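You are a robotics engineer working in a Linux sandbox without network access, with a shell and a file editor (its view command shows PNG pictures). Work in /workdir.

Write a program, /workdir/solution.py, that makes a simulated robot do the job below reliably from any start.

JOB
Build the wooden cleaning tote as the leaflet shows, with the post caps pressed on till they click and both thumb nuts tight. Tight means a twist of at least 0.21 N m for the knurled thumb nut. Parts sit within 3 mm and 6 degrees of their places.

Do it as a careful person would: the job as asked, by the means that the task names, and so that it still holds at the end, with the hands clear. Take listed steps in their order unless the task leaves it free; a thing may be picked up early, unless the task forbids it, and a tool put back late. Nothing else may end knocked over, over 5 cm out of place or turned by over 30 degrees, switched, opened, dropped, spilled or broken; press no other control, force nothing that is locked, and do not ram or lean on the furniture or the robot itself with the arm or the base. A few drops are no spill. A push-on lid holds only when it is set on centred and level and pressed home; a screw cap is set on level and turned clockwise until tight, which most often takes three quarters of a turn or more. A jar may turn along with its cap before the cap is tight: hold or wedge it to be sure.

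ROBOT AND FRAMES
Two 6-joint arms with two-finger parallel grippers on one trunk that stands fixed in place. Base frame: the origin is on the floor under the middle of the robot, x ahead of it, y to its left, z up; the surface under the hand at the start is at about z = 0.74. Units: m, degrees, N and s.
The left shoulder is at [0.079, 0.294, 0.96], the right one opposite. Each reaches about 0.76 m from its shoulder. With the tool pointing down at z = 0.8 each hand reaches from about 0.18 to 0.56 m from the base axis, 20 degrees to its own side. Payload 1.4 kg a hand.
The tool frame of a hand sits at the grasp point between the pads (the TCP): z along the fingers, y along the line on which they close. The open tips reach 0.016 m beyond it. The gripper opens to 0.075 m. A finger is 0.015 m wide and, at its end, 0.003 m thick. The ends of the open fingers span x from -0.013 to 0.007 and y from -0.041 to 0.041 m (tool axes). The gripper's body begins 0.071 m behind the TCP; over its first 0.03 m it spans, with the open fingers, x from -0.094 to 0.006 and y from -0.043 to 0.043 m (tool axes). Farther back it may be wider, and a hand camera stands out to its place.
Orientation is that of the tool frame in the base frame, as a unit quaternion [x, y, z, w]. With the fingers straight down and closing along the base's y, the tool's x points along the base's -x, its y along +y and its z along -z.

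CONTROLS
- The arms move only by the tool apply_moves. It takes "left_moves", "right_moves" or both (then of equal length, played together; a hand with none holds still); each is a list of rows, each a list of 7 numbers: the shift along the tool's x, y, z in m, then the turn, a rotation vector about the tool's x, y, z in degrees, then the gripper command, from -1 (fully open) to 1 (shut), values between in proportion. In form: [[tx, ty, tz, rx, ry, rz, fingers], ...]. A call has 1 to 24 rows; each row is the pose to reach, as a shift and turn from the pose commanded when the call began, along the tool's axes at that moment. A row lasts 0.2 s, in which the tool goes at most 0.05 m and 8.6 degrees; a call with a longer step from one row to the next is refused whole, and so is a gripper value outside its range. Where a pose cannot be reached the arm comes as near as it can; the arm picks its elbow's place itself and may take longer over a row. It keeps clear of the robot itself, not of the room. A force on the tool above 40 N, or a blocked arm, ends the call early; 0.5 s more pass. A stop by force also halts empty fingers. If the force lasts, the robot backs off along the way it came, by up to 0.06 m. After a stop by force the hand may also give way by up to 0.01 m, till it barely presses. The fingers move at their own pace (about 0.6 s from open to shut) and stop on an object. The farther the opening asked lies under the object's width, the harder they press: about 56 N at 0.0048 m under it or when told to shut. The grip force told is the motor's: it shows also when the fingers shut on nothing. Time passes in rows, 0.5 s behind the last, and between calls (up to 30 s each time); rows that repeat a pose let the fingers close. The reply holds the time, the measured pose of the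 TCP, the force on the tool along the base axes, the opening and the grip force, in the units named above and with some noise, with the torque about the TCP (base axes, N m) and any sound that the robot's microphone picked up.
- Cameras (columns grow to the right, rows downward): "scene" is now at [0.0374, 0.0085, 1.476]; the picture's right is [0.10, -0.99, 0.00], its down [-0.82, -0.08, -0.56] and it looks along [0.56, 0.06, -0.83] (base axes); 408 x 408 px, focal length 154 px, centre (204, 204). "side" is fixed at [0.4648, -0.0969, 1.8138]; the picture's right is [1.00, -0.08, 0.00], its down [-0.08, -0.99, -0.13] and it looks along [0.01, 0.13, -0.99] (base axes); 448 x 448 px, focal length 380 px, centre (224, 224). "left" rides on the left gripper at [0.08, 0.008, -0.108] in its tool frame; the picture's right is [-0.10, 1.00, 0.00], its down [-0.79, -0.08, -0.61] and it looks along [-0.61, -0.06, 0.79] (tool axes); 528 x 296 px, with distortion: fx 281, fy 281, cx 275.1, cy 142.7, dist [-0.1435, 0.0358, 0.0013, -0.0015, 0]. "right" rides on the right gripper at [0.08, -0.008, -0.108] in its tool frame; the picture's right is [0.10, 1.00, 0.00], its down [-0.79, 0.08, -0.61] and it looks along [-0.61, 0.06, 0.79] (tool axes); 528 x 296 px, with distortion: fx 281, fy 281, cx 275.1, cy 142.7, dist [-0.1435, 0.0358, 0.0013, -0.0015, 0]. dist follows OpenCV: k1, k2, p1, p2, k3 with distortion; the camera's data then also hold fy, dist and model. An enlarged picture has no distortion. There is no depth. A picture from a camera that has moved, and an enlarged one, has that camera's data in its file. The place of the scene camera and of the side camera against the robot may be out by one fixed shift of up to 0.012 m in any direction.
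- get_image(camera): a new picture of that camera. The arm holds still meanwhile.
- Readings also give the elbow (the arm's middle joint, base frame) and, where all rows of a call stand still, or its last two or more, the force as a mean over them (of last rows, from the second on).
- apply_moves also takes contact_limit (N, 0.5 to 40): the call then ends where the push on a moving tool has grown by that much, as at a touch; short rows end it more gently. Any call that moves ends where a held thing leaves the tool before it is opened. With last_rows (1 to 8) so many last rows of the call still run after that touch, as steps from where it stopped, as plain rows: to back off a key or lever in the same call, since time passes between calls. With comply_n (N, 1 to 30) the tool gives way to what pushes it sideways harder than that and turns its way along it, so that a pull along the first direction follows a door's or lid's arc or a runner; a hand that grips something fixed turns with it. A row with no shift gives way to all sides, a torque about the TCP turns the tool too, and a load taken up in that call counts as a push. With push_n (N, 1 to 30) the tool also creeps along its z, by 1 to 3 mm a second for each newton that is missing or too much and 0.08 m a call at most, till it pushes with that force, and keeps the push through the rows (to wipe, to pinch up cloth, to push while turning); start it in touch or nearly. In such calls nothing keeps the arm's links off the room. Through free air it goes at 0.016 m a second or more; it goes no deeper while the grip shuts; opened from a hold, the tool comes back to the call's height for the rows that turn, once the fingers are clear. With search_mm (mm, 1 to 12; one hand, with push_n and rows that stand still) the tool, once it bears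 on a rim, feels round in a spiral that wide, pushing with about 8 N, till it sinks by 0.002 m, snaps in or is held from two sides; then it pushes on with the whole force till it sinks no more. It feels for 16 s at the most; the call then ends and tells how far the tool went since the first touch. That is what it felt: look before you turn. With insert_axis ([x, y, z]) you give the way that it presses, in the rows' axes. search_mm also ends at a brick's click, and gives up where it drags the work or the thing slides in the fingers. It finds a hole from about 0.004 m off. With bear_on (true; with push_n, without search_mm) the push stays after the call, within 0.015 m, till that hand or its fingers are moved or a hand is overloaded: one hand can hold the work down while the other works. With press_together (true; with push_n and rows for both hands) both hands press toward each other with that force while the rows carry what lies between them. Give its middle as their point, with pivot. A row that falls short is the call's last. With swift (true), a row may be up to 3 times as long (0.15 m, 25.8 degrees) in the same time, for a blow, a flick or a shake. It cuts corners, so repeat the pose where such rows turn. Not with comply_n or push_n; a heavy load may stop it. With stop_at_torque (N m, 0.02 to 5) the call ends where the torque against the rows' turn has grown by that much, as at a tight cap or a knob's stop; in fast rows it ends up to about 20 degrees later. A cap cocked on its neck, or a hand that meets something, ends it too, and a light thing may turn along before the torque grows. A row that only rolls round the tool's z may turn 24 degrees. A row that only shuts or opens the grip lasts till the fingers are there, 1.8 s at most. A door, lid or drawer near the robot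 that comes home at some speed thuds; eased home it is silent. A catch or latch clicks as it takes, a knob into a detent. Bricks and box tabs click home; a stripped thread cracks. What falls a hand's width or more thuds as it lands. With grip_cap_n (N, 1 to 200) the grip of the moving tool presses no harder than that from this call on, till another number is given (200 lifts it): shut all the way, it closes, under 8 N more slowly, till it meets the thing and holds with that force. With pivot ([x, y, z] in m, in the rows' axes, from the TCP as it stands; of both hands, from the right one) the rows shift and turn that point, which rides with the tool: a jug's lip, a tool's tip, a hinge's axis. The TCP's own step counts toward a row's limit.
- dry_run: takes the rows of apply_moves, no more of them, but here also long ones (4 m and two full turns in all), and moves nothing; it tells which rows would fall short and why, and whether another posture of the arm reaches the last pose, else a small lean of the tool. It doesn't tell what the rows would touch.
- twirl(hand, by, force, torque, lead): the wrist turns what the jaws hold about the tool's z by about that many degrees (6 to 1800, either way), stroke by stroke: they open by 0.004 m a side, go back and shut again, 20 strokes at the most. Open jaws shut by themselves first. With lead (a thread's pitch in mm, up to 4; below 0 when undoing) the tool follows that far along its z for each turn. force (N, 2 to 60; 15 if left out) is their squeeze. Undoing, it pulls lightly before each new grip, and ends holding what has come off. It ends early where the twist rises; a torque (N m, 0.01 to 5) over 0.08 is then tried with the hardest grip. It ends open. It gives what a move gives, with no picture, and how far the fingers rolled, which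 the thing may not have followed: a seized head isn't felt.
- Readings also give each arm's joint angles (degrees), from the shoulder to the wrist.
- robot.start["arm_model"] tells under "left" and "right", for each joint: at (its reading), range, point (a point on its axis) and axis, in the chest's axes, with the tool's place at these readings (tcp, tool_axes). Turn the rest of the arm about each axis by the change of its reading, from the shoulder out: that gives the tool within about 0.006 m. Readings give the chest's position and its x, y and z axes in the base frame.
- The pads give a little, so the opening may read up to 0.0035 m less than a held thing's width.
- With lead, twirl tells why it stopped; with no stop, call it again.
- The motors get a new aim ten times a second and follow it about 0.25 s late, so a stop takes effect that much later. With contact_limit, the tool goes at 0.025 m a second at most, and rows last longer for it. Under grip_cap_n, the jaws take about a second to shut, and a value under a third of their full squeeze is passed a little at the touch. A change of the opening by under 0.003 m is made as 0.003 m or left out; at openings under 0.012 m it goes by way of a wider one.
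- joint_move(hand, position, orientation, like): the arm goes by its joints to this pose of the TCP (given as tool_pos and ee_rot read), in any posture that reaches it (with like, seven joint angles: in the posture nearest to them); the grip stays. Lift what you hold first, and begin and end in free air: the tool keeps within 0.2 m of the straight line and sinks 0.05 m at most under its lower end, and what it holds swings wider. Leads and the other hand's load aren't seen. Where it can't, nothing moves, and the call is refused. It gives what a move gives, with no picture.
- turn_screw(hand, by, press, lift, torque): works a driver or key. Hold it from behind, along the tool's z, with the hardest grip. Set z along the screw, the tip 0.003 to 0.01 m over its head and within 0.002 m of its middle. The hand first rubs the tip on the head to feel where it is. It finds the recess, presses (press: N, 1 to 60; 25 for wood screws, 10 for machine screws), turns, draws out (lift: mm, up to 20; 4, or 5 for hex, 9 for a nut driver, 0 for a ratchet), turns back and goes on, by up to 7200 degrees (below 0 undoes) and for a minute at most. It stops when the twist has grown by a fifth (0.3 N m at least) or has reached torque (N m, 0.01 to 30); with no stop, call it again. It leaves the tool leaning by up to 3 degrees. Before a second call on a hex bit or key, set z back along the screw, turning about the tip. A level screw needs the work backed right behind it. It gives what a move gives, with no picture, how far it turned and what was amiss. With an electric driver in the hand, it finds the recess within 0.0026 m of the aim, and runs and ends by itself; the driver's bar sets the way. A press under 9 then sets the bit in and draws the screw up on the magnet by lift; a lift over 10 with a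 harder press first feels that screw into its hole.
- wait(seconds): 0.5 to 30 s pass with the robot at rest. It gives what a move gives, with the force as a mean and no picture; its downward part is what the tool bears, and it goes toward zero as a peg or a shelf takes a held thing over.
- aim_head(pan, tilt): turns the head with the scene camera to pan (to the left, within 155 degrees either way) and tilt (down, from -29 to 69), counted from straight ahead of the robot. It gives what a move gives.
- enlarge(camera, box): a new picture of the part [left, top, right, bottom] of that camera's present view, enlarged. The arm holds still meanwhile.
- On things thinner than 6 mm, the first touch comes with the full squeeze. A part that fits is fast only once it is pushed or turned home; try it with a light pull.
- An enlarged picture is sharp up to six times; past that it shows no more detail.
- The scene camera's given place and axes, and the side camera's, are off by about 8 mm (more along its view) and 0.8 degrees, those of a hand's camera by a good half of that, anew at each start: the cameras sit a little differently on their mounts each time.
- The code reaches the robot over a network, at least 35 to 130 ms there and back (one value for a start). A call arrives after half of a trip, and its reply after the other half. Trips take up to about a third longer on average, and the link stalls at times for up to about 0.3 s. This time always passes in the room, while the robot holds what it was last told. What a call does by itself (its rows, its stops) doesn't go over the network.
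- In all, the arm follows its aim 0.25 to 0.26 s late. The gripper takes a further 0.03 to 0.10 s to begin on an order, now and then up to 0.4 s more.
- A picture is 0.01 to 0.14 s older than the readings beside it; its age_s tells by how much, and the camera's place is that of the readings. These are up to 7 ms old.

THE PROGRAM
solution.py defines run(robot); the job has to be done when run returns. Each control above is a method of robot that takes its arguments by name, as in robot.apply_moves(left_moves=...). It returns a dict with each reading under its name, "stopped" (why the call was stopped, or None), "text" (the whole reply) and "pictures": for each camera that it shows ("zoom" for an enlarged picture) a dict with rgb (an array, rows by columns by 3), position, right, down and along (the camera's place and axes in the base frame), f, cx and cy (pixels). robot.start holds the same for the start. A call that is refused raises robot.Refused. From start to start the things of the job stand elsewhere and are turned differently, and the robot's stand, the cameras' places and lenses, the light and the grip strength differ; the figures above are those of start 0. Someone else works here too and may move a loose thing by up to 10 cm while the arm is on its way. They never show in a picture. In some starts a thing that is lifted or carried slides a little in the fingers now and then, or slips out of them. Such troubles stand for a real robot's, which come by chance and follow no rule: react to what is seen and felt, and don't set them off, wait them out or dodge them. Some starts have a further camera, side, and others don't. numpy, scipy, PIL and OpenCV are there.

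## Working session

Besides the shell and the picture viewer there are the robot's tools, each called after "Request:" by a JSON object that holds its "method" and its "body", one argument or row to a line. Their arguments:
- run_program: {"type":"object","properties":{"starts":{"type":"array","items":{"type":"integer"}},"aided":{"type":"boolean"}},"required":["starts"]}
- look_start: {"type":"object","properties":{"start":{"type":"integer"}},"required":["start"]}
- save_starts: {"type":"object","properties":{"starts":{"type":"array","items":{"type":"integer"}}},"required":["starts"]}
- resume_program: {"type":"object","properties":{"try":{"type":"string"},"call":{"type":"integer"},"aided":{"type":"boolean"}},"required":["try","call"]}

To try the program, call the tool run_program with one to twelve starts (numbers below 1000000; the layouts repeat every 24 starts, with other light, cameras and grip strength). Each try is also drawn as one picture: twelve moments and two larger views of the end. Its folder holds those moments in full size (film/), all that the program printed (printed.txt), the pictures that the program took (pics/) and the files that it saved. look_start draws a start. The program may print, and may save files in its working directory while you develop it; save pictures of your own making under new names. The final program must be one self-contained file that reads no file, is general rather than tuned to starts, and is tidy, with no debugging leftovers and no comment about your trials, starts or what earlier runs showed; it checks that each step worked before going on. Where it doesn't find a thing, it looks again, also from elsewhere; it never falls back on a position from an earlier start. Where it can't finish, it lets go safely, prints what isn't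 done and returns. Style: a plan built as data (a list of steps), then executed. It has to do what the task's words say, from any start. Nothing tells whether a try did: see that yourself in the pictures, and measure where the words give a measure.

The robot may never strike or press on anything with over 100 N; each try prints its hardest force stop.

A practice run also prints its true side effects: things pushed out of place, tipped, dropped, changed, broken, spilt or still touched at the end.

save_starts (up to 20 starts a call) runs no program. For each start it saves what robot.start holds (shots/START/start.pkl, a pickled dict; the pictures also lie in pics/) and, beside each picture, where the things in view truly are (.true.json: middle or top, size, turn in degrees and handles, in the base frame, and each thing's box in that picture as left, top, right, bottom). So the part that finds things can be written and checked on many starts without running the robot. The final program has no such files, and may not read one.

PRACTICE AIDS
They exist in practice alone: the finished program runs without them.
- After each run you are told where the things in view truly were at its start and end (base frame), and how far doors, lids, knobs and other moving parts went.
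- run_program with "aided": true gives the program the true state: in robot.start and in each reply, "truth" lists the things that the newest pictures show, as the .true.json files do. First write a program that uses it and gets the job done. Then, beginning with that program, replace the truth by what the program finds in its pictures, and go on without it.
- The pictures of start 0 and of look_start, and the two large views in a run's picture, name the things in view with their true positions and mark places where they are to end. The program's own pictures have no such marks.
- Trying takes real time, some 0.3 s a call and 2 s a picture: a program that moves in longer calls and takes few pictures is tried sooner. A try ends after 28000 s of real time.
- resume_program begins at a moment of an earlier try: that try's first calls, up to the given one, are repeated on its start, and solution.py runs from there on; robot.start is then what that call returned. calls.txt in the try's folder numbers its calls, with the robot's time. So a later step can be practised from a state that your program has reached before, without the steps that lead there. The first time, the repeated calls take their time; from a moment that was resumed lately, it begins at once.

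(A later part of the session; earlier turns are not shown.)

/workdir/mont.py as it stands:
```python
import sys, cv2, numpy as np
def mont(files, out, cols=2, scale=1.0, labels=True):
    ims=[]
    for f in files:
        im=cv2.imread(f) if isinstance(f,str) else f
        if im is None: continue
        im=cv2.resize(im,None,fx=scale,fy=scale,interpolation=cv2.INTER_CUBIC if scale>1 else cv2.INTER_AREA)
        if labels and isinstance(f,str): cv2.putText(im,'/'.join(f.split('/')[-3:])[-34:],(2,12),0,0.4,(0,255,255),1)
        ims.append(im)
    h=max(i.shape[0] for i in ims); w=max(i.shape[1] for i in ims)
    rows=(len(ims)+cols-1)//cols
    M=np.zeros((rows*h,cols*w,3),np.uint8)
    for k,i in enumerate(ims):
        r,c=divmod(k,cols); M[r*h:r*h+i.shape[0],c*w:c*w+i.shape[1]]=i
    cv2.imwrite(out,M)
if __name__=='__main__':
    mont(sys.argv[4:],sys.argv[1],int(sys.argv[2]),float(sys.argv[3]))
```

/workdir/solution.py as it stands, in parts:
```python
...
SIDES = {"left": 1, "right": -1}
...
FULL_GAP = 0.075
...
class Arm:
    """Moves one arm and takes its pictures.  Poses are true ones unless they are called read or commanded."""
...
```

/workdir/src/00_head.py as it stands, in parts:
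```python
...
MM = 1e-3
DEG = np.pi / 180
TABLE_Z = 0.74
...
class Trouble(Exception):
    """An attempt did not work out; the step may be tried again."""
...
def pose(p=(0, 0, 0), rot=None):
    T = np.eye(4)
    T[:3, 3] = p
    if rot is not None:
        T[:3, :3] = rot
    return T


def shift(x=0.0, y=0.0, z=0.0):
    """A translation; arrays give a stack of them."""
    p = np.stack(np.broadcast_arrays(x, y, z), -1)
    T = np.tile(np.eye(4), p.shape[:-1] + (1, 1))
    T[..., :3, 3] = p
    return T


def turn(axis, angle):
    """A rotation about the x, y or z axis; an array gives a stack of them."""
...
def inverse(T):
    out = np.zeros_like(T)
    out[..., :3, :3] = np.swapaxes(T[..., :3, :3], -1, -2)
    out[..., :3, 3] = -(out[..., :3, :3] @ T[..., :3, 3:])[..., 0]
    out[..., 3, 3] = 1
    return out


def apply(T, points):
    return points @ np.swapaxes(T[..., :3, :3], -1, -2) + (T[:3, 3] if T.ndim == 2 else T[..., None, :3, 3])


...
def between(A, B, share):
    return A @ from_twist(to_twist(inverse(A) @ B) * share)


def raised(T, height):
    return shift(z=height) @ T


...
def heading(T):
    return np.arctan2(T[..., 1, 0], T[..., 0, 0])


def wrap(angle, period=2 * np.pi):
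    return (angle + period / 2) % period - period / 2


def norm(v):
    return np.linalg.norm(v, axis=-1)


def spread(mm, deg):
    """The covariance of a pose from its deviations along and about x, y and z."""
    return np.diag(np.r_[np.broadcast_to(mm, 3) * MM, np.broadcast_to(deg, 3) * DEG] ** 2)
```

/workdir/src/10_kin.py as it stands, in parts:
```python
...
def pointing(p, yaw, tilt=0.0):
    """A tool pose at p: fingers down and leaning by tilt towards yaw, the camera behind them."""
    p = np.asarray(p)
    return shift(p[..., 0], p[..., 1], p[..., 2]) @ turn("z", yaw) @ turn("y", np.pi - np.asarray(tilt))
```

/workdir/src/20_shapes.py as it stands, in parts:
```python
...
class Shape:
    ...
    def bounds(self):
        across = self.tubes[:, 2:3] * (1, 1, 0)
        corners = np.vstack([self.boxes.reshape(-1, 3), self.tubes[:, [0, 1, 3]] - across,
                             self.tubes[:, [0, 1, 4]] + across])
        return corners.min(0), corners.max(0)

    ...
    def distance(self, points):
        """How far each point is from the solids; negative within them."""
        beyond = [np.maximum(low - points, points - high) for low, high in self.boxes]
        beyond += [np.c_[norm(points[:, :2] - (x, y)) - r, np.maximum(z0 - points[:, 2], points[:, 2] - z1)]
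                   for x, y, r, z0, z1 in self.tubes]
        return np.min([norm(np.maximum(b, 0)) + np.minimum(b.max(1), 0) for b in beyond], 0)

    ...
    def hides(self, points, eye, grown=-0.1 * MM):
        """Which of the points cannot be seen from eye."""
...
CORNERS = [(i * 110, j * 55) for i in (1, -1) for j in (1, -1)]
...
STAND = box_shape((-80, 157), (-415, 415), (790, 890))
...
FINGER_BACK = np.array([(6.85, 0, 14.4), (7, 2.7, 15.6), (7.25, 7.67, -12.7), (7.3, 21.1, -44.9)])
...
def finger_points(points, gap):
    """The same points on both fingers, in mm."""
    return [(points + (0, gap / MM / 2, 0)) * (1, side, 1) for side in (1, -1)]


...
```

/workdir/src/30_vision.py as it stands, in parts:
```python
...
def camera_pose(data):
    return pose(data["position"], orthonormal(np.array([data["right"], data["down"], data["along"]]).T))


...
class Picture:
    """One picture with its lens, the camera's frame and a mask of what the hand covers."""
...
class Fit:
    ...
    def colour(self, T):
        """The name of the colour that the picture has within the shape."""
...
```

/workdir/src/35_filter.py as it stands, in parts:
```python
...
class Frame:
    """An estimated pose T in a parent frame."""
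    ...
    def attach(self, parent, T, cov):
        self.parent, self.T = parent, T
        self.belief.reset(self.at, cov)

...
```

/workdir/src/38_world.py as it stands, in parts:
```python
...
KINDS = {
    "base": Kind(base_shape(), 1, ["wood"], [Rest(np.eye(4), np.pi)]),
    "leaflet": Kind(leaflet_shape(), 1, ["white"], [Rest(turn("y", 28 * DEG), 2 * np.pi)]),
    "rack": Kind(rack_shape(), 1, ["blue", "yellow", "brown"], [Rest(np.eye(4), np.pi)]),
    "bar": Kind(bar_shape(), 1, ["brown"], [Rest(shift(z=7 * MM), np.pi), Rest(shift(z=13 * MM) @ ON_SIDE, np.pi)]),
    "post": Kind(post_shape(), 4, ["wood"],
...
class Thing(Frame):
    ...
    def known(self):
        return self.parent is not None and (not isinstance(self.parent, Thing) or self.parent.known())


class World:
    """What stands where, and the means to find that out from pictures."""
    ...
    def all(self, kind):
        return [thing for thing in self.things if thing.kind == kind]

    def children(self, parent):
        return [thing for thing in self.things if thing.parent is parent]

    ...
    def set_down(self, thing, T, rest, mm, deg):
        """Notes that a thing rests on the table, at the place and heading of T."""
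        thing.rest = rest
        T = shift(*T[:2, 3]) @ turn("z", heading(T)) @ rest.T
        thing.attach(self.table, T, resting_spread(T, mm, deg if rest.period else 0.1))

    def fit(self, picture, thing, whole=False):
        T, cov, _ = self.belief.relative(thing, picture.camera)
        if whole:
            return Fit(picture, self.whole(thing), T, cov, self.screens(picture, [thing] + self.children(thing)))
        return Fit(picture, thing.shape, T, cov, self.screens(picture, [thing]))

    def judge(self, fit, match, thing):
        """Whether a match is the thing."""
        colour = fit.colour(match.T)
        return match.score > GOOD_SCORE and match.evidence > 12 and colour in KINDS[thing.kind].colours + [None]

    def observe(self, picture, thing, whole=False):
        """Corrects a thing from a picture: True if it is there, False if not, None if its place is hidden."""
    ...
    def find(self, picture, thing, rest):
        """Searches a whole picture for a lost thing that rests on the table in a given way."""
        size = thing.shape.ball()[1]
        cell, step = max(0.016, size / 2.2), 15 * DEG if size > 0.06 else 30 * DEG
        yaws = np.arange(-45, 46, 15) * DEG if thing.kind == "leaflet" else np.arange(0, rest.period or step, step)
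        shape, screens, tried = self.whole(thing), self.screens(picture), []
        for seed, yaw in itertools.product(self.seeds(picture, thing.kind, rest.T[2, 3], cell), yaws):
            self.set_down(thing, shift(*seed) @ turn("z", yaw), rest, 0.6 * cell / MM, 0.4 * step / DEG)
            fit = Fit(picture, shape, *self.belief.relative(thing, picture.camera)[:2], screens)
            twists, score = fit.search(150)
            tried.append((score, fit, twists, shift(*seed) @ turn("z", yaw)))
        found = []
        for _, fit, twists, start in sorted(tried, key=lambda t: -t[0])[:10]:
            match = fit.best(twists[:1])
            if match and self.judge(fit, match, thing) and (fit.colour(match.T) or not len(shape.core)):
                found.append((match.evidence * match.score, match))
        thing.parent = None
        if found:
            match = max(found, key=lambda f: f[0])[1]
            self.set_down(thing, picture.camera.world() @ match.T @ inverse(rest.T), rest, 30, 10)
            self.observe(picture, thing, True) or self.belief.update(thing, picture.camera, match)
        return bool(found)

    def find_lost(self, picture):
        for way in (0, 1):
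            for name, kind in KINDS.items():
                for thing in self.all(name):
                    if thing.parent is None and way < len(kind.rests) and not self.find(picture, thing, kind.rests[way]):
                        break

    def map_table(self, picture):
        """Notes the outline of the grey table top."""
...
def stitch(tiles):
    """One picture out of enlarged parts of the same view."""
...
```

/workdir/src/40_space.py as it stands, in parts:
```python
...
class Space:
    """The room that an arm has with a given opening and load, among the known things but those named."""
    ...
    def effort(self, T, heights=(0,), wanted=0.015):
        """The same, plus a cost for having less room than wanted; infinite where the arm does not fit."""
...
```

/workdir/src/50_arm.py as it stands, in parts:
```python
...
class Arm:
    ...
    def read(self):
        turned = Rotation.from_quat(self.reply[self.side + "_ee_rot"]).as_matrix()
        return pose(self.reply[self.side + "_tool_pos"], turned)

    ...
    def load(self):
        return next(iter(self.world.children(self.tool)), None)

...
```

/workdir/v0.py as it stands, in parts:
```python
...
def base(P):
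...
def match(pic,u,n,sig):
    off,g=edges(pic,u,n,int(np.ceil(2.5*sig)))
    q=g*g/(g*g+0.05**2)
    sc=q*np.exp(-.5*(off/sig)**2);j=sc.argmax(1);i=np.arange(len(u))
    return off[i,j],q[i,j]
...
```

```bash
cd /workdir && cat > src/60_choose.py <<'E'
# ----------------------------------------------------------------- choices

def hold(tilt, pad, lowest):
    """The tool's pose on a part: a point (x, z) of the pads on the part's axis, the fingertips at a height."""
    T = pointing(np.zeros(3), 0, tilt * DEG) @ shift(-pad[0] * MM, 0, -pad[1] * MM)
    tips = apply(T, np.array([(7, 0, 16), (-4, 0, 15)]) * MM)
    return raised(T, lowest * MM - tips[:, 2].min())


def turns(count):
    return turn("z", np.arange(count) * 2 * np.pi / count)


def tilt_cost(holds):
    return (np.arccos(np.clip(-holds[:, 2, 2], -1, 1)) / (30 * DEG)) ** 2


class Handling:
    """How a kind of part is taken and put in.  Sizes are given in mm.

    The first `exact` holds serve for assembly, the rest for moving it about.  Entry is the height
    over its seat at which it meets its opening, release the greatest at which it may be let go.
    """

    def __init__(self, width, opening, lift, entry, release, symmetry, two_sided, holds, exact):
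        self.width, self.opening, self.lift, self.entry, self.release = np.array(
            [width, opening, lift, entry, release]) * MM
        self.turns = turns(symmetry)
        self.alike = np.concatenate([self.turns, self.turns @ turn("x", np.pi)]) if two_sided else self.turns
        self.holds, self.exact = np.array(holds), exact


HANDLING = {
    "post": Handling(24, 46, 50, 87, 8, 4, True, [hold(t, (-3, 2), 12) for t in (0, 15, 30, -15)]
                     + [hold(t, (1, 9), 16) for t in (45, 60, -30, -45)], 4),
    "panel": Handling(4, 24, 85, 75, 52, 2, False, [hold(t, (-3, 2), 13) for t in (0, 15, 30, -15, -30)], 5),
    "cap": Handling(28, 50, 45, 7, 7, 24, False, [hold(t, (0, 9), -8) for t in (0, 15, 30, -15)], 1),
    "nut": Handling(28, 50, 45, 11, 8, 24, True, [hold(t, (0, 9), -5) for t in (0, 15, 30, -15)], 1),
    "bar": Handling(26, 48, 45, 25, 8, 2, True, [hold(t, (0, 9), -4.5) for t in (0, 15, -15, 30)], 3),
}

Seat = namedtuple("Seat", "name kind colour T")
# A way to carry a part: its grasp (the tool in the part's frame) and the hold that this amounts to.
Carry = namedtuple("Carry", "cost arm thing grasp hold")
# A way to move a fixture: its grasp, the poses that it passes, and the loose parts in its way.
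Haul = namedtuple("Haul", "cost arm grasp path blockers")


def outline(shape, T):
    """Points round the area that a shape covers, seen from above; T may be a stack of poses."""
    (x0, y0, _), (x1, y1, _) = shape.bounds()
    corners = np.array([(x0, y0, 0), (x1, y0, 0), (x1, y1, 0), (x0, y1, 0)])
    return apply(T, np.linspace(corners, np.roll(corners, -1, 0), 8, endpoint=False).reshape(-1, 3))[..., :2]


def footprint(thing):
    return apply(thing.world(), thing.shape.corners())[:, :2]


class Ground:
    """A map of the distance to the nearest of some convex areas, and to the table's edge if that is given."""

    CORNER, CELL = np.array([0.0, -0.8]), 2 * MM

    def __init__(self, areas, table_edges=None):
        free = np.ones((800, 450), np.uint8)
        if table_edges is not None:
            places = np.stack(np.meshgrid(np.arange(450), np.arange(800)), -1) * self.CELL + self.CORNER
            free[(places @ table_edges[:, :2].T + table_edges[:, 2]).max(-1) > 0.02] = 0
        for points in areas:
            cv2.fillConvexPoly(free, cv2.convexHull(self.cells(points.reshape(-1, 2))), 0)
        self.distances = cv2.distanceTransform(free, cv2.DIST_L2, 5) * self.CELL

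    def cells(self, points):
        return np.round((points - self.CORNER) / self.CELL).astype(np.int32)

    def clearance(self, points):
        """The least distance over the last but one axis of the points."""
        cells = np.clip(self.cells(points), 0, (449, 799))
        return self.distances[cells[..., 1], cells[..., 0]].min(-1)


def grid(xs, ys, yaws):
    """Poses on the table, by place and heading."""
    x, y = np.meshgrid(xs, ys)
    return shift(x.reshape(-1, 1), y.reshape(-1, 1)) @ turn("z", np.asarray(yaws))


class Planner:
    """Chooses arms, grasps and places by the effort that they take."""

    def __init__(self, world, arms):
        self.world, self.arms = world, arms
        self.reserved = []

    def loose(self, kind=None, colour=None):
        """The known parts that are still to be put in."""
        return [t for t in self.world.things if t.kind in HANDLING and t.known() and t.parent is not self.world.base
                and kind in (None, t.kind) and colour in (None, t.colour)]

    def picks(self, arm, thing):
        """For each hold the least effort of taking a part, and the grasp for that."""
        way = HANDLING[thing.kind]
        grasps = way.alike[None] @ way.holds[:, None]
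        T = thing.world() @ grasps
        cost = np.full(T.shape[:2], np.inf)
        level = (np.abs(T[..., 2, 1]) < 0.12) & (T[..., 2, 2] < -0.4)
        cost[level] = arm.space(way.opening, [thing]).effort(T[level], np.array([0, 0.2, 0.5, 1]) * way.lift)
        return cost.min(1) + tilt_cost(way.holds), grasps[np.arange(len(grasps)), cost.argmin(1)]

    def placings(self, arm, seat, holds, part=None):
        """For each hold the least effort of putting a part in its seat, and the turn in the seat for that."""
        way = HANDLING[seat.kind]
        T = self.world.base.world() @ seat.T @ way.turns[None] @ holds[:, None]
        space = Space(self.world, arm.tool, way.width + 0.016, but=[part])
        cost = space.effort(T, np.linspace(way.release, way.entry + 0.025, 4), 0.012)
        cost += np.minimum(space.effort(T, [8 * MM], 0.012), 1)
        return cost.min(1), way.turns[cost.argmin(1)]

    def seat_costs(self, arm, seat):
        way = HANDLING[seat.kind]
        return np.r_[self.placings(arm, seat, way.holds[:way.exact])[0], np.full(len(way.holds) - way.exact, np.inf)]

    def carry(self, seat):
        """The easiest way to bring one of the loose parts straight to a seat."""
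        found = []
        for arm in self.arms:
            placing = self.seat_costs(arm, seat)
            for thing in self.loose(seat.kind, seat.colour) if np.isfinite(placing).any() else ():
                picking, grasps = self.picks(arm, thing)
                k = np.argmin(picking + placing)
                found.append(Carry(picking[k] + placing[k], arm, thing, grasps[k], HANDLING[seat.kind].holds[k]))
        return min(found, key=lambda carry: carry.cost, default=None)

    def spots(self, thing):
        """Free poses on the table for a part, by place and by twelve headings, and a cost for their lack of room."""
        others = [footprint(t) for t in self.world.things if t.known() and t is not thing and t.kind != "stand"
                  and not isinstance(t.parent, Tool)]
        ground = Ground(others + self.reserved, self.world.table_edges)
        T = grid(np.arange(0.27, 0.59, 0.02), np.arange(-0.56, 0.57, 0.025), np.arange(12) * 30 * DEG)
        room = ground.clearance(outline(thing.shape, T))
        cost = np.where(room > 0.022, 2 * np.maximum(1 - room / 0.06, 0) ** 2, np.inf)
        some = np.isfinite(cost).any(1)
        return self.world.table.world() @ T[some] @ KINDS[thing.kind].rests[0].T, cost[some]

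    def ferry(self, thing, seat=None, held=None):
        """A way to set a part upright on a free spot from which it can go to a seat, and that spot."""
        way = HANDLING[thing.kind]
        spots, spot_costs = self.spots(thing)
        onward, options = np.full(spot_costs.shape, np.inf), []
        for arm in self.arms:
            space = arm.space(way.opening, [thing])
            reach = np.array([space.reach(spots @ T, (0, way.lift)) for T in way.holds])
            later = self.seat_costs(arm, seat) if seat else np.where(np.arange(len(reach)) < way.exact, 0, np.inf)
            onward = np.minimum(onward, (reach + (later + tilt_cost(way.holds))[:, None, None]).min(0))
            if held is None:
                options += [(Carry(cost, arm, thing, grasp, T), costs) for cost, grasp, T, costs
                            in zip(*self.picks(arm, thing), way.holds, reach) if np.isfinite(cost)]
            elif held is arm:
                T = inverse(thing.T)
                options.append((Carry(0, arm, thing, T, T), space.reach(spots @ T, (0, way.lift))))
        step = max(1, 12 // len(way.turns))
        onward = np.minimum(np.min([np.roll(onward, k, 1) for k in range(0, 12, step)], 0), 8)
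        spot_costs = spot_costs + onward + 2 * norm(spots[..., :2, 3] - thing.world()[:2, 3])
        best = (np.inf, None, None)
        for carry, costs in options:
            near = np.unravel_index(np.argsort(costs + spot_costs, None)[:60], costs.shape)
            space = Space(self.world, carry.arm.tool, way.opening, but=[thing])
            costs = carry.cost + spot_costs[near] + space.effort(spots[near] @ carry.hold, (0, way.lift / 2, way.lift))
            if costs.min() < best[0]:
                best = costs.min(), carry, spots[near][costs.argmin()]
        if best[1] is None:
            raise Trouble(f"no arm can move a {thing.kind} to a free spot")
        return best[1]._replace(cost=best[0]), best[2]

    def haul(self, fixture, goal, grasps, opening, handle=None):
        """The easiest way to move the base or the rack along the table to a goal."""
        world, start = self.world, fixture.world()
        path = np.array([between(start, goal, share) for share in np.linspace(0, 1, 9)])
        fixed = [t for t in world.things if t.known() and t.kind in ("base", "rack", "leaflet") and t is not fixture]
        swept = outline(fixture.shape, path)
        room = Ground([footprint(t) for t in fixed]).clearance(swept)
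        if room.min() < min(0.02, room[0] - 3 * MM, room[-1] - 3 * MM) or room[1:].min() <= 0:
            return Haul(np.inf, None, None, path, [])
        lane = Ground([swept[k:k + 2] for k in range(8)])
        blockers = [t for t in self.loose() if t.parent is world.table and lane.clearance(footprint(t)) < 0.018]
        found = []
        for arm in self.arms:
            space = arm.space(opening, [handle])
            cost = np.max([space.reach(T @ grasps, (0, 0.04)) for T in path[::2]], 0) + tilt_cost(grasps)
            easy = np.argsort(cost)[:12]
            cost = cost[easy] + space.effort(start @ grasps[easy], (0, 0.02, 0.04, 0.06), 0.01)
            found.append(Haul(cost.min() / 2 + 1.5 * len(blockers), arm, grasps[easy[cost.argmin()]], path, blockers))
        return min(found, key=lambda haul: haul.cost)

    def best_haul(self, fixture, goals, costs, *how):
        """Tries the goals from the cheapest on, while a better sum may still come."""
        best = Haul(np.inf, None, None, None, [])
        for k in np.argsort(costs)[:150]:
            if costs[k] >= best.cost:
                break
            haul = self.haul(fixture, goals[k], *how)
            if haul.cost + costs[k] < best.cost:
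                best = haul._replace(cost=haul.cost + costs[k])
        if best.arm is None:
            raise Trouble(f"there is no way to move the {fixture.kind}")
        return best

    def reach_costs(self, arm, kind, poses, heights):
        """The least strain of holding a part at each of some poses, in any hold that serves for assembly."""
        way, space = HANDLING[kind], arm.space()
        holds = way.holds[:way.exact]
        return np.min([space.reach(poses[:, None] @ way.turns[::1 + len(way.turns) // 20] @ T, heights).min(1) + cost
                       for T, cost in zip(holds, tilt_cost(holds))], 0)

    def work_costs(self, poses, seats):
        """How hard it is to fill the seats with the base at each of some poses."""
        total = np.zeros(len(poses))
        for seat in reversed(seats):
            ok, way, costs = np.isfinite(total), HANDLING[seat.kind], []
            parts = np.array([t.world() for t in self.loose(seat.kind)]).reshape(-1, 4, 4)
            for arm in self.arms:
                away = np.isinf(self.reach_costs(arm, seat.kind, parts, (0,))).mean() if len(parts) else 0
                fetching = (np.inf if away > 0.8 else 0) if seat.kind == "panel" else away
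                costs.append(fetching + self.reach_costs(arm, seat.kind, poses[ok] @ seat.T, (0, way.entry + 0.03)))
            total[ok] += np.min(costs, 0)
        return total

    def base_haul(self, seats):
        """How to bring the base to where the arms can work on it; None if it stands well."""
        world, start = self.world, self.world.base.world()
        goals = world.table.world() @ grid(np.arange(0.32, 0.5, 0.015), np.arange(-0.22, 0.23, 0.02),
                                           heading(start) + np.arange(-90, 91, 15) * DEG).reshape(-1, 4, 4)
        fixed = [footprint(t) for t in world.things if t.known() and t.kind in ("rack", "leaflet")]
        room = Ground(fixed + self.reserved[:1], world.table_edges).clearance(outline(world.base.shape, goals))
        goals, room = goals[room > 0.022], room[room > 0.022]
        costs = self.work_costs(goals, seats) + 3 * np.maximum(1 - room / 0.05, 0) ** 2
        costs += 3 * norm(goals[:, :2, 3] - start[:2, 3]) + 0.5 * np.abs(wrap(heading(goals) - heading(start)))
        grasps = np.concatenate([shift(x * MM, y * MM) @ turns(12) @ hold(tilt, (-3, 2), 124)
                                 for x, y in MIDDLES for tilt in (0, 15, 30)])
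        haul = self.best_haul(world.base, goals, costs, grasps, 0.04)
        return haul if haul.cost + 1 < self.work_costs(start[None], seats)[0] else None

    def rack_haul(self):
        """How to draw the rack near by one of its panels; None if all of them are within reach."""
        rack, way = self.world.rack, HANDLING["panel"]
        panels, start = self.world.children(rack), rack.world()
        moves = grid(np.arange(-0.2, 0.01, 0.0125), np.arange(-0.08, 0.081, 0.02), np.arange(-10, 11, 10) * DEG)
        goals = (shift(*start[:3, 3]) @ moves @ pose(rot=start[:3, :3])).reshape(-1, 4, 4)
        goals = np.concatenate([start[None], goals])
        costs = np.min([np.max([self.reach_costs(arm, "panel", goals @ panel.seat, (0, way.lift + 0.01))
                                for panel in panels], 0) for arm in self.arms], 0)
        if costs[0] < 2:
            return None, None
        room = Ground([], self.world.table_edges).clearance(np.minimum(outline(rack.shape, goals), (0.58, 1)))
        costs = np.where(room > 0.015, costs + 12 * norm(goals[:, :2, 3] - start[:2, 3]), np.inf)
        costs += 3 * np.abs(wrap(heading(goals) - heading(start)))
        handle = min(panels, key=lambda panel: panel.world()[0, 3])
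        grasps = (handle.T @ way.turns[:, None] @ way.holds).reshape(-1, 4, 4)
        return self.best_haul(rack, goals, costs, grasps, way.opening, handle), handle

    def views(self, arm, point):
        """Tool poses from which the hand's camera sees a point, with their effort."""
        T = np.concatenate([pointing(point, np.arange(24) * 15 * DEG, tilt * DEG)
                            @ shift(distance * np.sin(angle) - 0.08, 0, 0.108 - distance * np.cos(angle))
                            for tilt in (-20, 0, 15, 30) for distance in (0.27, 0.34) for angle in (0.35, 0.55)])
        cost = arm.space(FULL_GAP).effort(T, wanted=0.06) + 20 * np.maximum(TABLE_Z + 0.16 - T[:, 2, 3], 0)
        eyes = (T @ arm.mount)[:, :3, 3]
        cost[[STAND.hides(point[None], eye, 0.01)[0] for eye in eyes]] = np.inf
        return T[cost < 2.5], cost[cost < 2.5]


E
cat > tmp/p1.py <<'E'
import glob,pickle,sys,time
exec(''.join(open(f).read() for f in sorted(glob.glob('/workdir/src/[0-6]*.py'))))
np.set_printoptions(precision=2,suppress=True,linewidth=200)
from mont import mont
def S(kind,x,y,z,yaw=0,c=None): return Seat(kind,kind,c,shift(x*MM,y*MM,z*MM)@turn('z',yaw*DEG))
SEATS=[S('post',x,y,48) for x,y in CORNERS]+[S('panel',0,0,50,90,'yellow')]+[S('panel',x/2,y,50,0,'white') for x,y in CORNERS]+[S('panel',x,0,50,90,'blue') for x in(110,-110)]+[S('cap',x,y,99) for x,y in CORNERS]+[S('bar',0,0,171,90)]+[S('nut',x,y,185.5) for x,y in MIDDLES]
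class R: pass
def world(s):
    import os
    f=f'tmp/w{s}.pkl'
    if not os.path.exists(f):
        L=pickle.load(open(f'runs/007_start{s}/log.pkl','rb'));W=World()
        data=stitch([e['pic'] for e in L if e['name'][0]=='t'])
        W.head=Frame(W.belief,W.floor,camera_pose(data),spread((6,6,9),.6));pic=Picture(data,W.head);W.map_table(pic);W.find_lost(pic)
        [W.observe(pic,p) for p in W.all('panel')]
        pickle.dump(W,open(f,'wb'))
    W=pickle.load(open(f,'rb'));r=R();r.start=pickle.load(open(f'shots/{s}/start.pkl','rb'))
    arms=[Arm(r,W,x) for x in SIDES]
    return W,arms,Planner(W,arms)
def draw(W,extra=()):
    im=np.full((450,800,3),255,np.uint8)
    px=lambda p:np.c_[(0.8-p[:,1])*500,(0.9-p[:,0])*500].astype(np.int32)
    for t in W.things:
        if t.known(): cv2.polylines(im,[cv2.convexHull(px(footprint(t)))],True,{'post':(0,140,200),'cap':(0,0,150),'nut':(0,200,200)}.get(t.kind,(0,0,0)))
    for e in extra: cv2.polylines(im,[cv2.convexHull(px(e.reshape(-1,2)))],True,(255,100,0))
    return im[50:,100:700]
if __name__=='__main__':
  ims=[]
  for s in map(int,sys.argv[1:]):
    W,arms,P=world(s);t0=time.time();ex=[];im0=draw(W)
    def ferry(t,seat=None):
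        c,spot=P.ferry(t,seat);W.set_down(t,spot,KINDS[t.kind].rests[0],2,2);print('F%s%s%.1f'%(t.kind,c.arm.side[0],c.cost),end=' ')
    def do(h,f):
        P.reserved.append(outline(f.shape,h.path));print('haul',f.kind,h.arm.side,'%.1f'%h.cost,h.path[-1][:2,3],'%.0f'%(heading(h.path[-1])/DEG),end=' ')
        for b in h.blockers: ferry(b)
        ex.append(P.reserved.pop());W.set_down(f,h.path[-1],f.rest,2,2)
    try:
        P.reserved=[footprint(W.rack)];h,_=P.rack_haul()
        if h: do(h,W.rack)
        h=P.base_haul(SEATS)
        if h: do(h,W.base)
        print('%.1fs'%(time.time()-t0));im1=draw(W,ex)
        for seat in SEATS:
            if not P.loose(seat.kind): continue
            c=P.carry(seat)
            if c is None or c.cost>5:
                if seat.kind!='panel':
                    ferry(min(P.loose(seat.kind),key=lambda t:P.ferry(t,seat)[0].cost),seat);c=P.carry(seat)
            print('%s%s%.1f/%.0f'%(seat.kind[:3],c.arm.side[0].upper(),c.cost,np.sqrt(tilt_cost(c.hold[None])[0])*30),end=' ')
            c.thing.attach(W.base,seat.T,spread(1,1));c.thing.seat=seat.T
    except Trouble as e: print('TROUBLE',e);im1=draw(W,ex)
    print('== %d %.1fs'%(s,time.time()-t0));ims+=[im0,im1]
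  mont(ims,'tmp/m.png',4,.65)
E
export OMP_NUM_THREADS=1; (python3 tmp/p1.py 0 2 3 4 5 > tmp/o1.txt 2>&1 &  python3 tmp/p1.py 6 7 8 9 10 11 > tmp/o2.txt 2>&1; wait); cat tmp/o1.txt tmp/o2.txt
```

```text
haul base left 12.1 [0.38 0.14] 83 Fbarl1.0 Fpostl0.4 2.0s
posL0.0/0 posL0.8/15 posR0.0/0 posR0.8/15 panL1.3/0 panL0.2/0 panL0.2/0 panL0.2/0 panL2.5/30 panL0.0/0 panL0.3/15 capL0.7/0 Fcapl1.2 capL0.0/0 capR3.2/0 Fcapr1.4 capL0.0/0 barL0.3/15 Fnutr0.3 nutL0.0/0 Fnutr0.9 nutL0.5/0 == 0 6.5s
haul base right 8.2 [ 0.33 -0.02] 88 0.5s
posR1.2/15 posR1.1/30 posR0.0/0 posR0.0/0 panL1.3/0 panL1.2/30 panL1.2/30 panL0.8/0 panL2.6/30 panL0.0/0 panL1.1/30 capR0.0/0 capR3.2/0 capR0.1/0 capR0.1/0 TROUBLE no arm can move a bar to a free spot
== 2 1.4s
haul base right 9.6 [0.35 0.08] 95 Fbarr0.8 1.0s
posL1.4/30 Fpostr1.2 posL1.0/30 posR0.0/0 posR0.3/15 panL1.3/0 panL1.2/30 panL1.2/30 panL0.2/0 panL3.7/0 panL0.0/0 panL0.3/15 Fcapr2.3 capL0.2/0 Fcapr2.4 capL0.2/0 capR0.0/0 capR0.0/0 barL0.3/15 nutR2.9/0 Fnutr0.8 nutL0.4/0 == 3 7.6s
haul rack left 1.7 [0.43 0.28] 101 haul base right 12.6 [0.33 0.04] 92 Fpostr0.5 Fcapr0.6 1.5s
posL1.0/30 Fpostr1.3 posL0.2/0 posR0.0/0 Fpostl4.5 posR0.0/0 panL1.3/0 panL1.2/30 panL1.2/30 panL0.2/0 panL1.4/15 panL0.0/0 panL0.3/15 capR0.9/0 Fcapr1.0 capL0.9/0 capR0.0/0 Fcapr1.1 capR0.0/0 barR0.3/15 nutR0.3/0 Fnutr2.4 nutL1.0/0 == 4 7.0s
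haul base left 4.2 [0.38 0.14] 76 0.8s
posL0.0/0 posL0.3/15 posR0.0/0 posR0.3/15 panL1.3/0 panL0.2/0 panL0.2/0 panL0.2/0 panL0.2/0 panL0.0/0 panL0.0/0 capL2.4/0 Fcapr0.4 capL0.0/0 capR0.0/0 capR0.0/0 barL0.3/15 nutL0.0/0 nutL0.8/0 == 5 3.1s
haul base left 5.5 [0.35 0.12] 92 Fbarr0.7 1.1s
posL0.3/15 posL0.0/0 posR0.0/0 posR0.3/15 panL1.3/0 panL1.2/30 panL0.9/15 panL0.2/0 panL0.2/0 panL0.0/0 panL0.0/0 TROUBLE no arm can move a cap to a free spot
== 6 2.6s
haul rack left 1.8 [0.41 0.38] 104 haul base left 11.7 [0.35 0.12] 89 Fbarl0.7 Fpostl0.4 Fcapr0.7 3.8s
posL0.0/0 posL2.5/30 posR0.0/0 posR0.3/15 panL1.3/0 panL0.8/15 panL0.7/0 panL0.0/0 panL0.2/0 panL0.0/0 panL0.0/0 Fcapr0.3 capL0.0/0 Fcapr0.5 capL0.0/0 Fcapr1.1 capR0.0/0 Fcapr1.1 capR0.0/0 barL0.1/0 nutL1.3/0 Fnutr1.9 nutL0.2/0 == 7 8.8s
haul base left 8.2 [0.35 0.14] 85 Fbarr0.8 1.7s
posL0.0/0 Fpostr0.5 posL0.0/0 posR0.0/0 posR0.3/15 panL1.3/0 panL0.3/0 panL0.2/0 panL0.2/0 panL0.2/0 panL0.0/0 panL0.0/0 capL1.0/0 Fcapr0.3 capL0.0/0 capR0.0/0 capR0.0/0 Fbarr0.4 barL0.2/0 nutL0.0/0 Fnutr0.3 nutL0.1/0 == 8 7.3s
1.0s
posL0.0/0 posL0.5/15 posL1.8/15 posR2.6/15 panL1.3/0 panL0.2/0 panL0.2/0 panL1.3/0 panL4.3/15 panL0.3/15 panL0.0/0 capL0.0/0 capL0.0/0 capL0.5/0 capR0.3/0 barL0.8/15 nutL0.0/0 Fnutr0.4 nutL0.0/0 == 9 2.2s
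haul rack left 1.7 [0.44 0.37] 62 haul base left 8.9 [0.35 0.14] 90 Fbarl0.6 Fpostl0.7 1.8s
posL0.0/0 posL0.3/15 Fpostl2.5 posL0.0/0 Fpostl3.9 posL0.3/15 panL1.3/0 panL0.8/15 panL0.4/0 panL0.2/0 panL1.4/15 panL0.0/0 panL0.1/0 Fcapr0.1 capL0.0/0 Fcapr0.2 capL0.0/0 capR0.0/0 capR0.1/0 barL0.0/0 Fnutr0.2 nutL0.0/0 Fnutr0.5 nutL0.1/0 == 10 7.8s
haul base left 14.8 [ 0.35 -0.04] -99 TROUBLE no arm can move a bar to a free spot
== 11 0.5s
```

View /workdir/tmp/m.png

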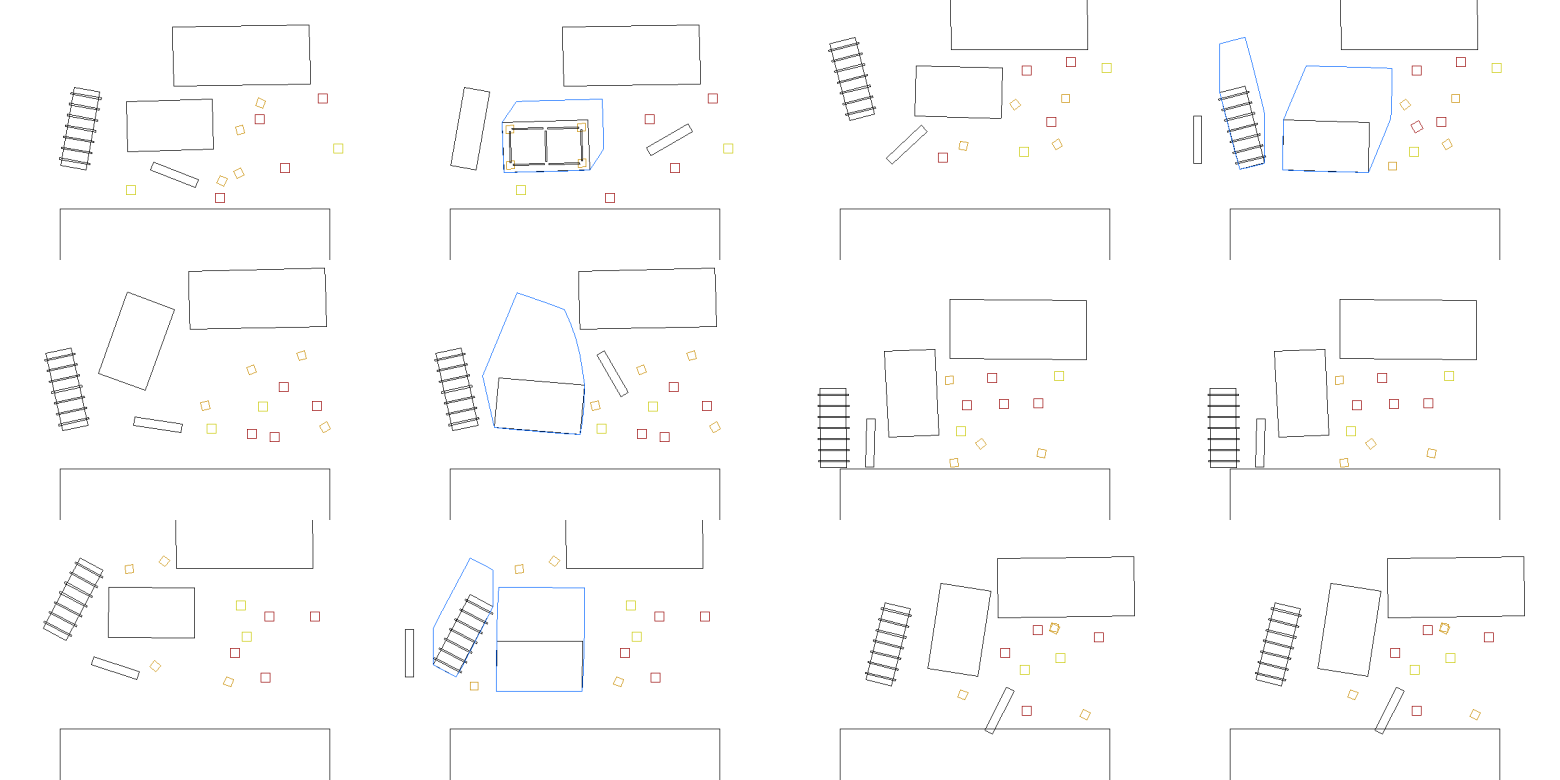

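```bash
cd /workdir && python3 - <<'E'
p='src/60_choose.py';s=open(p).read()
s=s.replace('''for t in (0, 15, 30, -15)], 1),
    "nut": Handling(28, 50, 45, 11, 8, 24, True, [hold(t, (0, 9), -5) for t in (0, 15, 30, -15)], 1),
    "bar": Handling(26, 48, 45, 25, 8, 2, True, [hold(t, (0, 9), -4.5) for t in (0, 15, -15, 30)], 3),
}
''','''for t in TILTS], 1),
    "nut": Handling(28, 50, 45, 11, 8, 24, True, [hold(t, (0, 9), -5) for t in TILTS], 1),
    "bar": Handling(26, 48, 45, 25, 8, 2, True,
                    [shift(x) @ hold(t, (0, 9), -4.5) for x in (0, -0.04, 0.04, -0.06) for t in TILTS], 3),
}
# Turns of the tool about its pads, for parts that it cannot meet squarely; they turn along as the fingers shut.
SKEWS = np.array([shift(z=9 * MM) @ turn("x", a * DEG) @ turn("z", b * DEG) @ shift(z=-9 * MM)
                  for a in (0, -13, 13) for b in (0, -13, 13)])
''')
s=s.replace('''HANDLING = {''','''TILTS = (0, 15, -15, 30, -28, 42)
HANDLING = {''')
old=s[s.index('    def picks('):s.index('    def placings(')]
new='''    def picks(self, arm, thing, skews=SKEWS[:1]):
        """For each hold the least effort of taking a part, and the grasp for that."""
        way, where = HANDLING[thing.kind], thing.world()
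        T = where @ way.alike[:, None] @ way.holds[:, None, None] @ skews
        level = np.broadcast_to((np.abs(T[..., :1, 2, 1]) < 0.12) & (T[..., :1, 2, 2] < -0.4), T.shape[:3])
        tips = apply(T, np.vstack(finger_points(FINGER_BACK[1:2], way.opening)) * MM)[..., 2].min(-1)
        T = raised(T, np.maximum(self.world.table.world()[2, 3] + 2.2 * MM - tips, 0))
        cost = np.full(level.shape, np.inf)
        cost[level] = arm.space(way.opening, [thing]).effort(T[level], np.array([0, 0.2, 0.5, 1]) * way.lift)
        cost = (cost + 12 * norm(skews[:, :3, :3] - np.eye(3)).sum(1)).reshape(len(T), -1)
        best = T.reshape(len(T), -1, 4, 4)[np.arange(len(T)), cost.argmin(1)]
        return cost.min(1) + tilt_cost(way.holds) + 15 * np.abs(way.holds[:, 0, 3]), inverse(where) @ best

'''
s=s.replace(old,new)
s=s.replace('''in zip(*self.picks(arm, thing), way.holds, reach) if''','''in zip(*self.picks(arm, thing, SKEWS), way.holds, reach) if''')
s=s.replace("for carry, costs in options:","for carry, costs in sorted(options, key=lambda option: option[0].cost)[:8]:")
open(p,'w').write(s)
p='src/38_world.py';s=open(p).read()
s=s.replace('''            if match and self.judge(fit, match, thing) and (fit.colour(match.T) or not len(shape.core)):
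                found.append((match.evidence * match.score, match))
        thing.parent = None
''','''            if match and self.judge(fit, match, thing) and (fit.colour(match.T) or not len(shape.core)):
                core = apply(match.T, shape.core)
                if not any((other.distance(apply(inverse(T), core)) < 4 * MM).any() for other, T in screens):
                    found.append((match.evidence * match.score, match))
        thing.parent, thing.T = None, before
''')
s=s.replace('''        yaws = np.arange(-45, 46, 15) * DEG if thing.kind == "leaflet" else np.arange(0, rest.period or step, step)
''','''        period, before = 100 * DEG if thing.kind == "leaflet" else rest.period or step, thing.T
        yaws = heading(before) + np.arange(-period / 2, period / 2, step)
''')
open(p,'w').write(s)
E
rm tmp/w11.pkl; export OMP_NUM_THREADS=1; python3 tmp/p1.py 2 6 11 4
```

```text
haul base right 8.2 [ 0.33 -0.02] 88 0.7s
posR1.2/15 posR1.2/30 posR0.0/0 posR0.0/0 panL1.4/0 panL1.3/30 panL1.3/30 panL0.9/0 panL2.7/30 panL0.0/0 panL1.2/30 capR0.0/0 capR3.2/0 capR0.1/0 capR0.1/0 Fbarr2.5 barR0.3/15 nutR0.0/0 nutR1.5/0 == 2 3.4s
haul base left 5.5 [0.35 0.12] 92 Fbarr0.7 1.7s
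posL0.3/15 posL0.0/0 posR0.0/0 posR0.3/15 panL1.4/0 panL1.3/30 panL0.9/15 panL0.2/0 panL0.2/0 panL0.0/0 panL0.0/0 Fcapr0.3 capL0.0/0 Fcapr0.3 capL0.0/0 capR0.0/0 Fcapl4.1 capL0.0/0 Fbarr0.5 barL0.2/0 nutL1.7/0 Fnutr0.8 nutL0.2/0 == 6 16.3s
haul base left 11.3 [0.35 0.06] 81 Fpostr0.6 Fcapr0.5 2.5s
posL1.9/30 Fpostr1.5 posL0.4/15 posR2.0/15 posR1.0/0 panL1.4/0 panL1.3/30 panL0.9/15 panL0.2/0 panL1.4/15 panL0.0/0 panL0.3/15 Fcapr1.3 capL0.4/0 Fcapr1.3 capL0.4/0 capR0.0/0 capR0.1/0 Fbarr3.9 barR2.9/15 nutL1.9/0 Fnutr1.4 nutL1.0/0 == 11 17.2s
haul rack left 1.7 [0.43 0.28] 101 haul base right 12.6 [0.33 0.04] 92 Fpostr0.5 Fcapr0.6 2.2s
posL1.1/30 Fpostr1.3 posL0.3/0 posR0.0/0 Fpostl4.6 posR0.0/0 panL1.4/0 panL1.3/30 panL1.3/30 panL0.2/0 panL1.5/15 panL0.0/0 panL0.3/15 capR0.9/0 Fcapr1.0 capL0.9/0 capR0.0/0 Fcapr1.2 capR0.0/0 barR0.3/15 nutR0.3/0 Fnutr2.4 nutL1.0/0 == 4 11.4s
```

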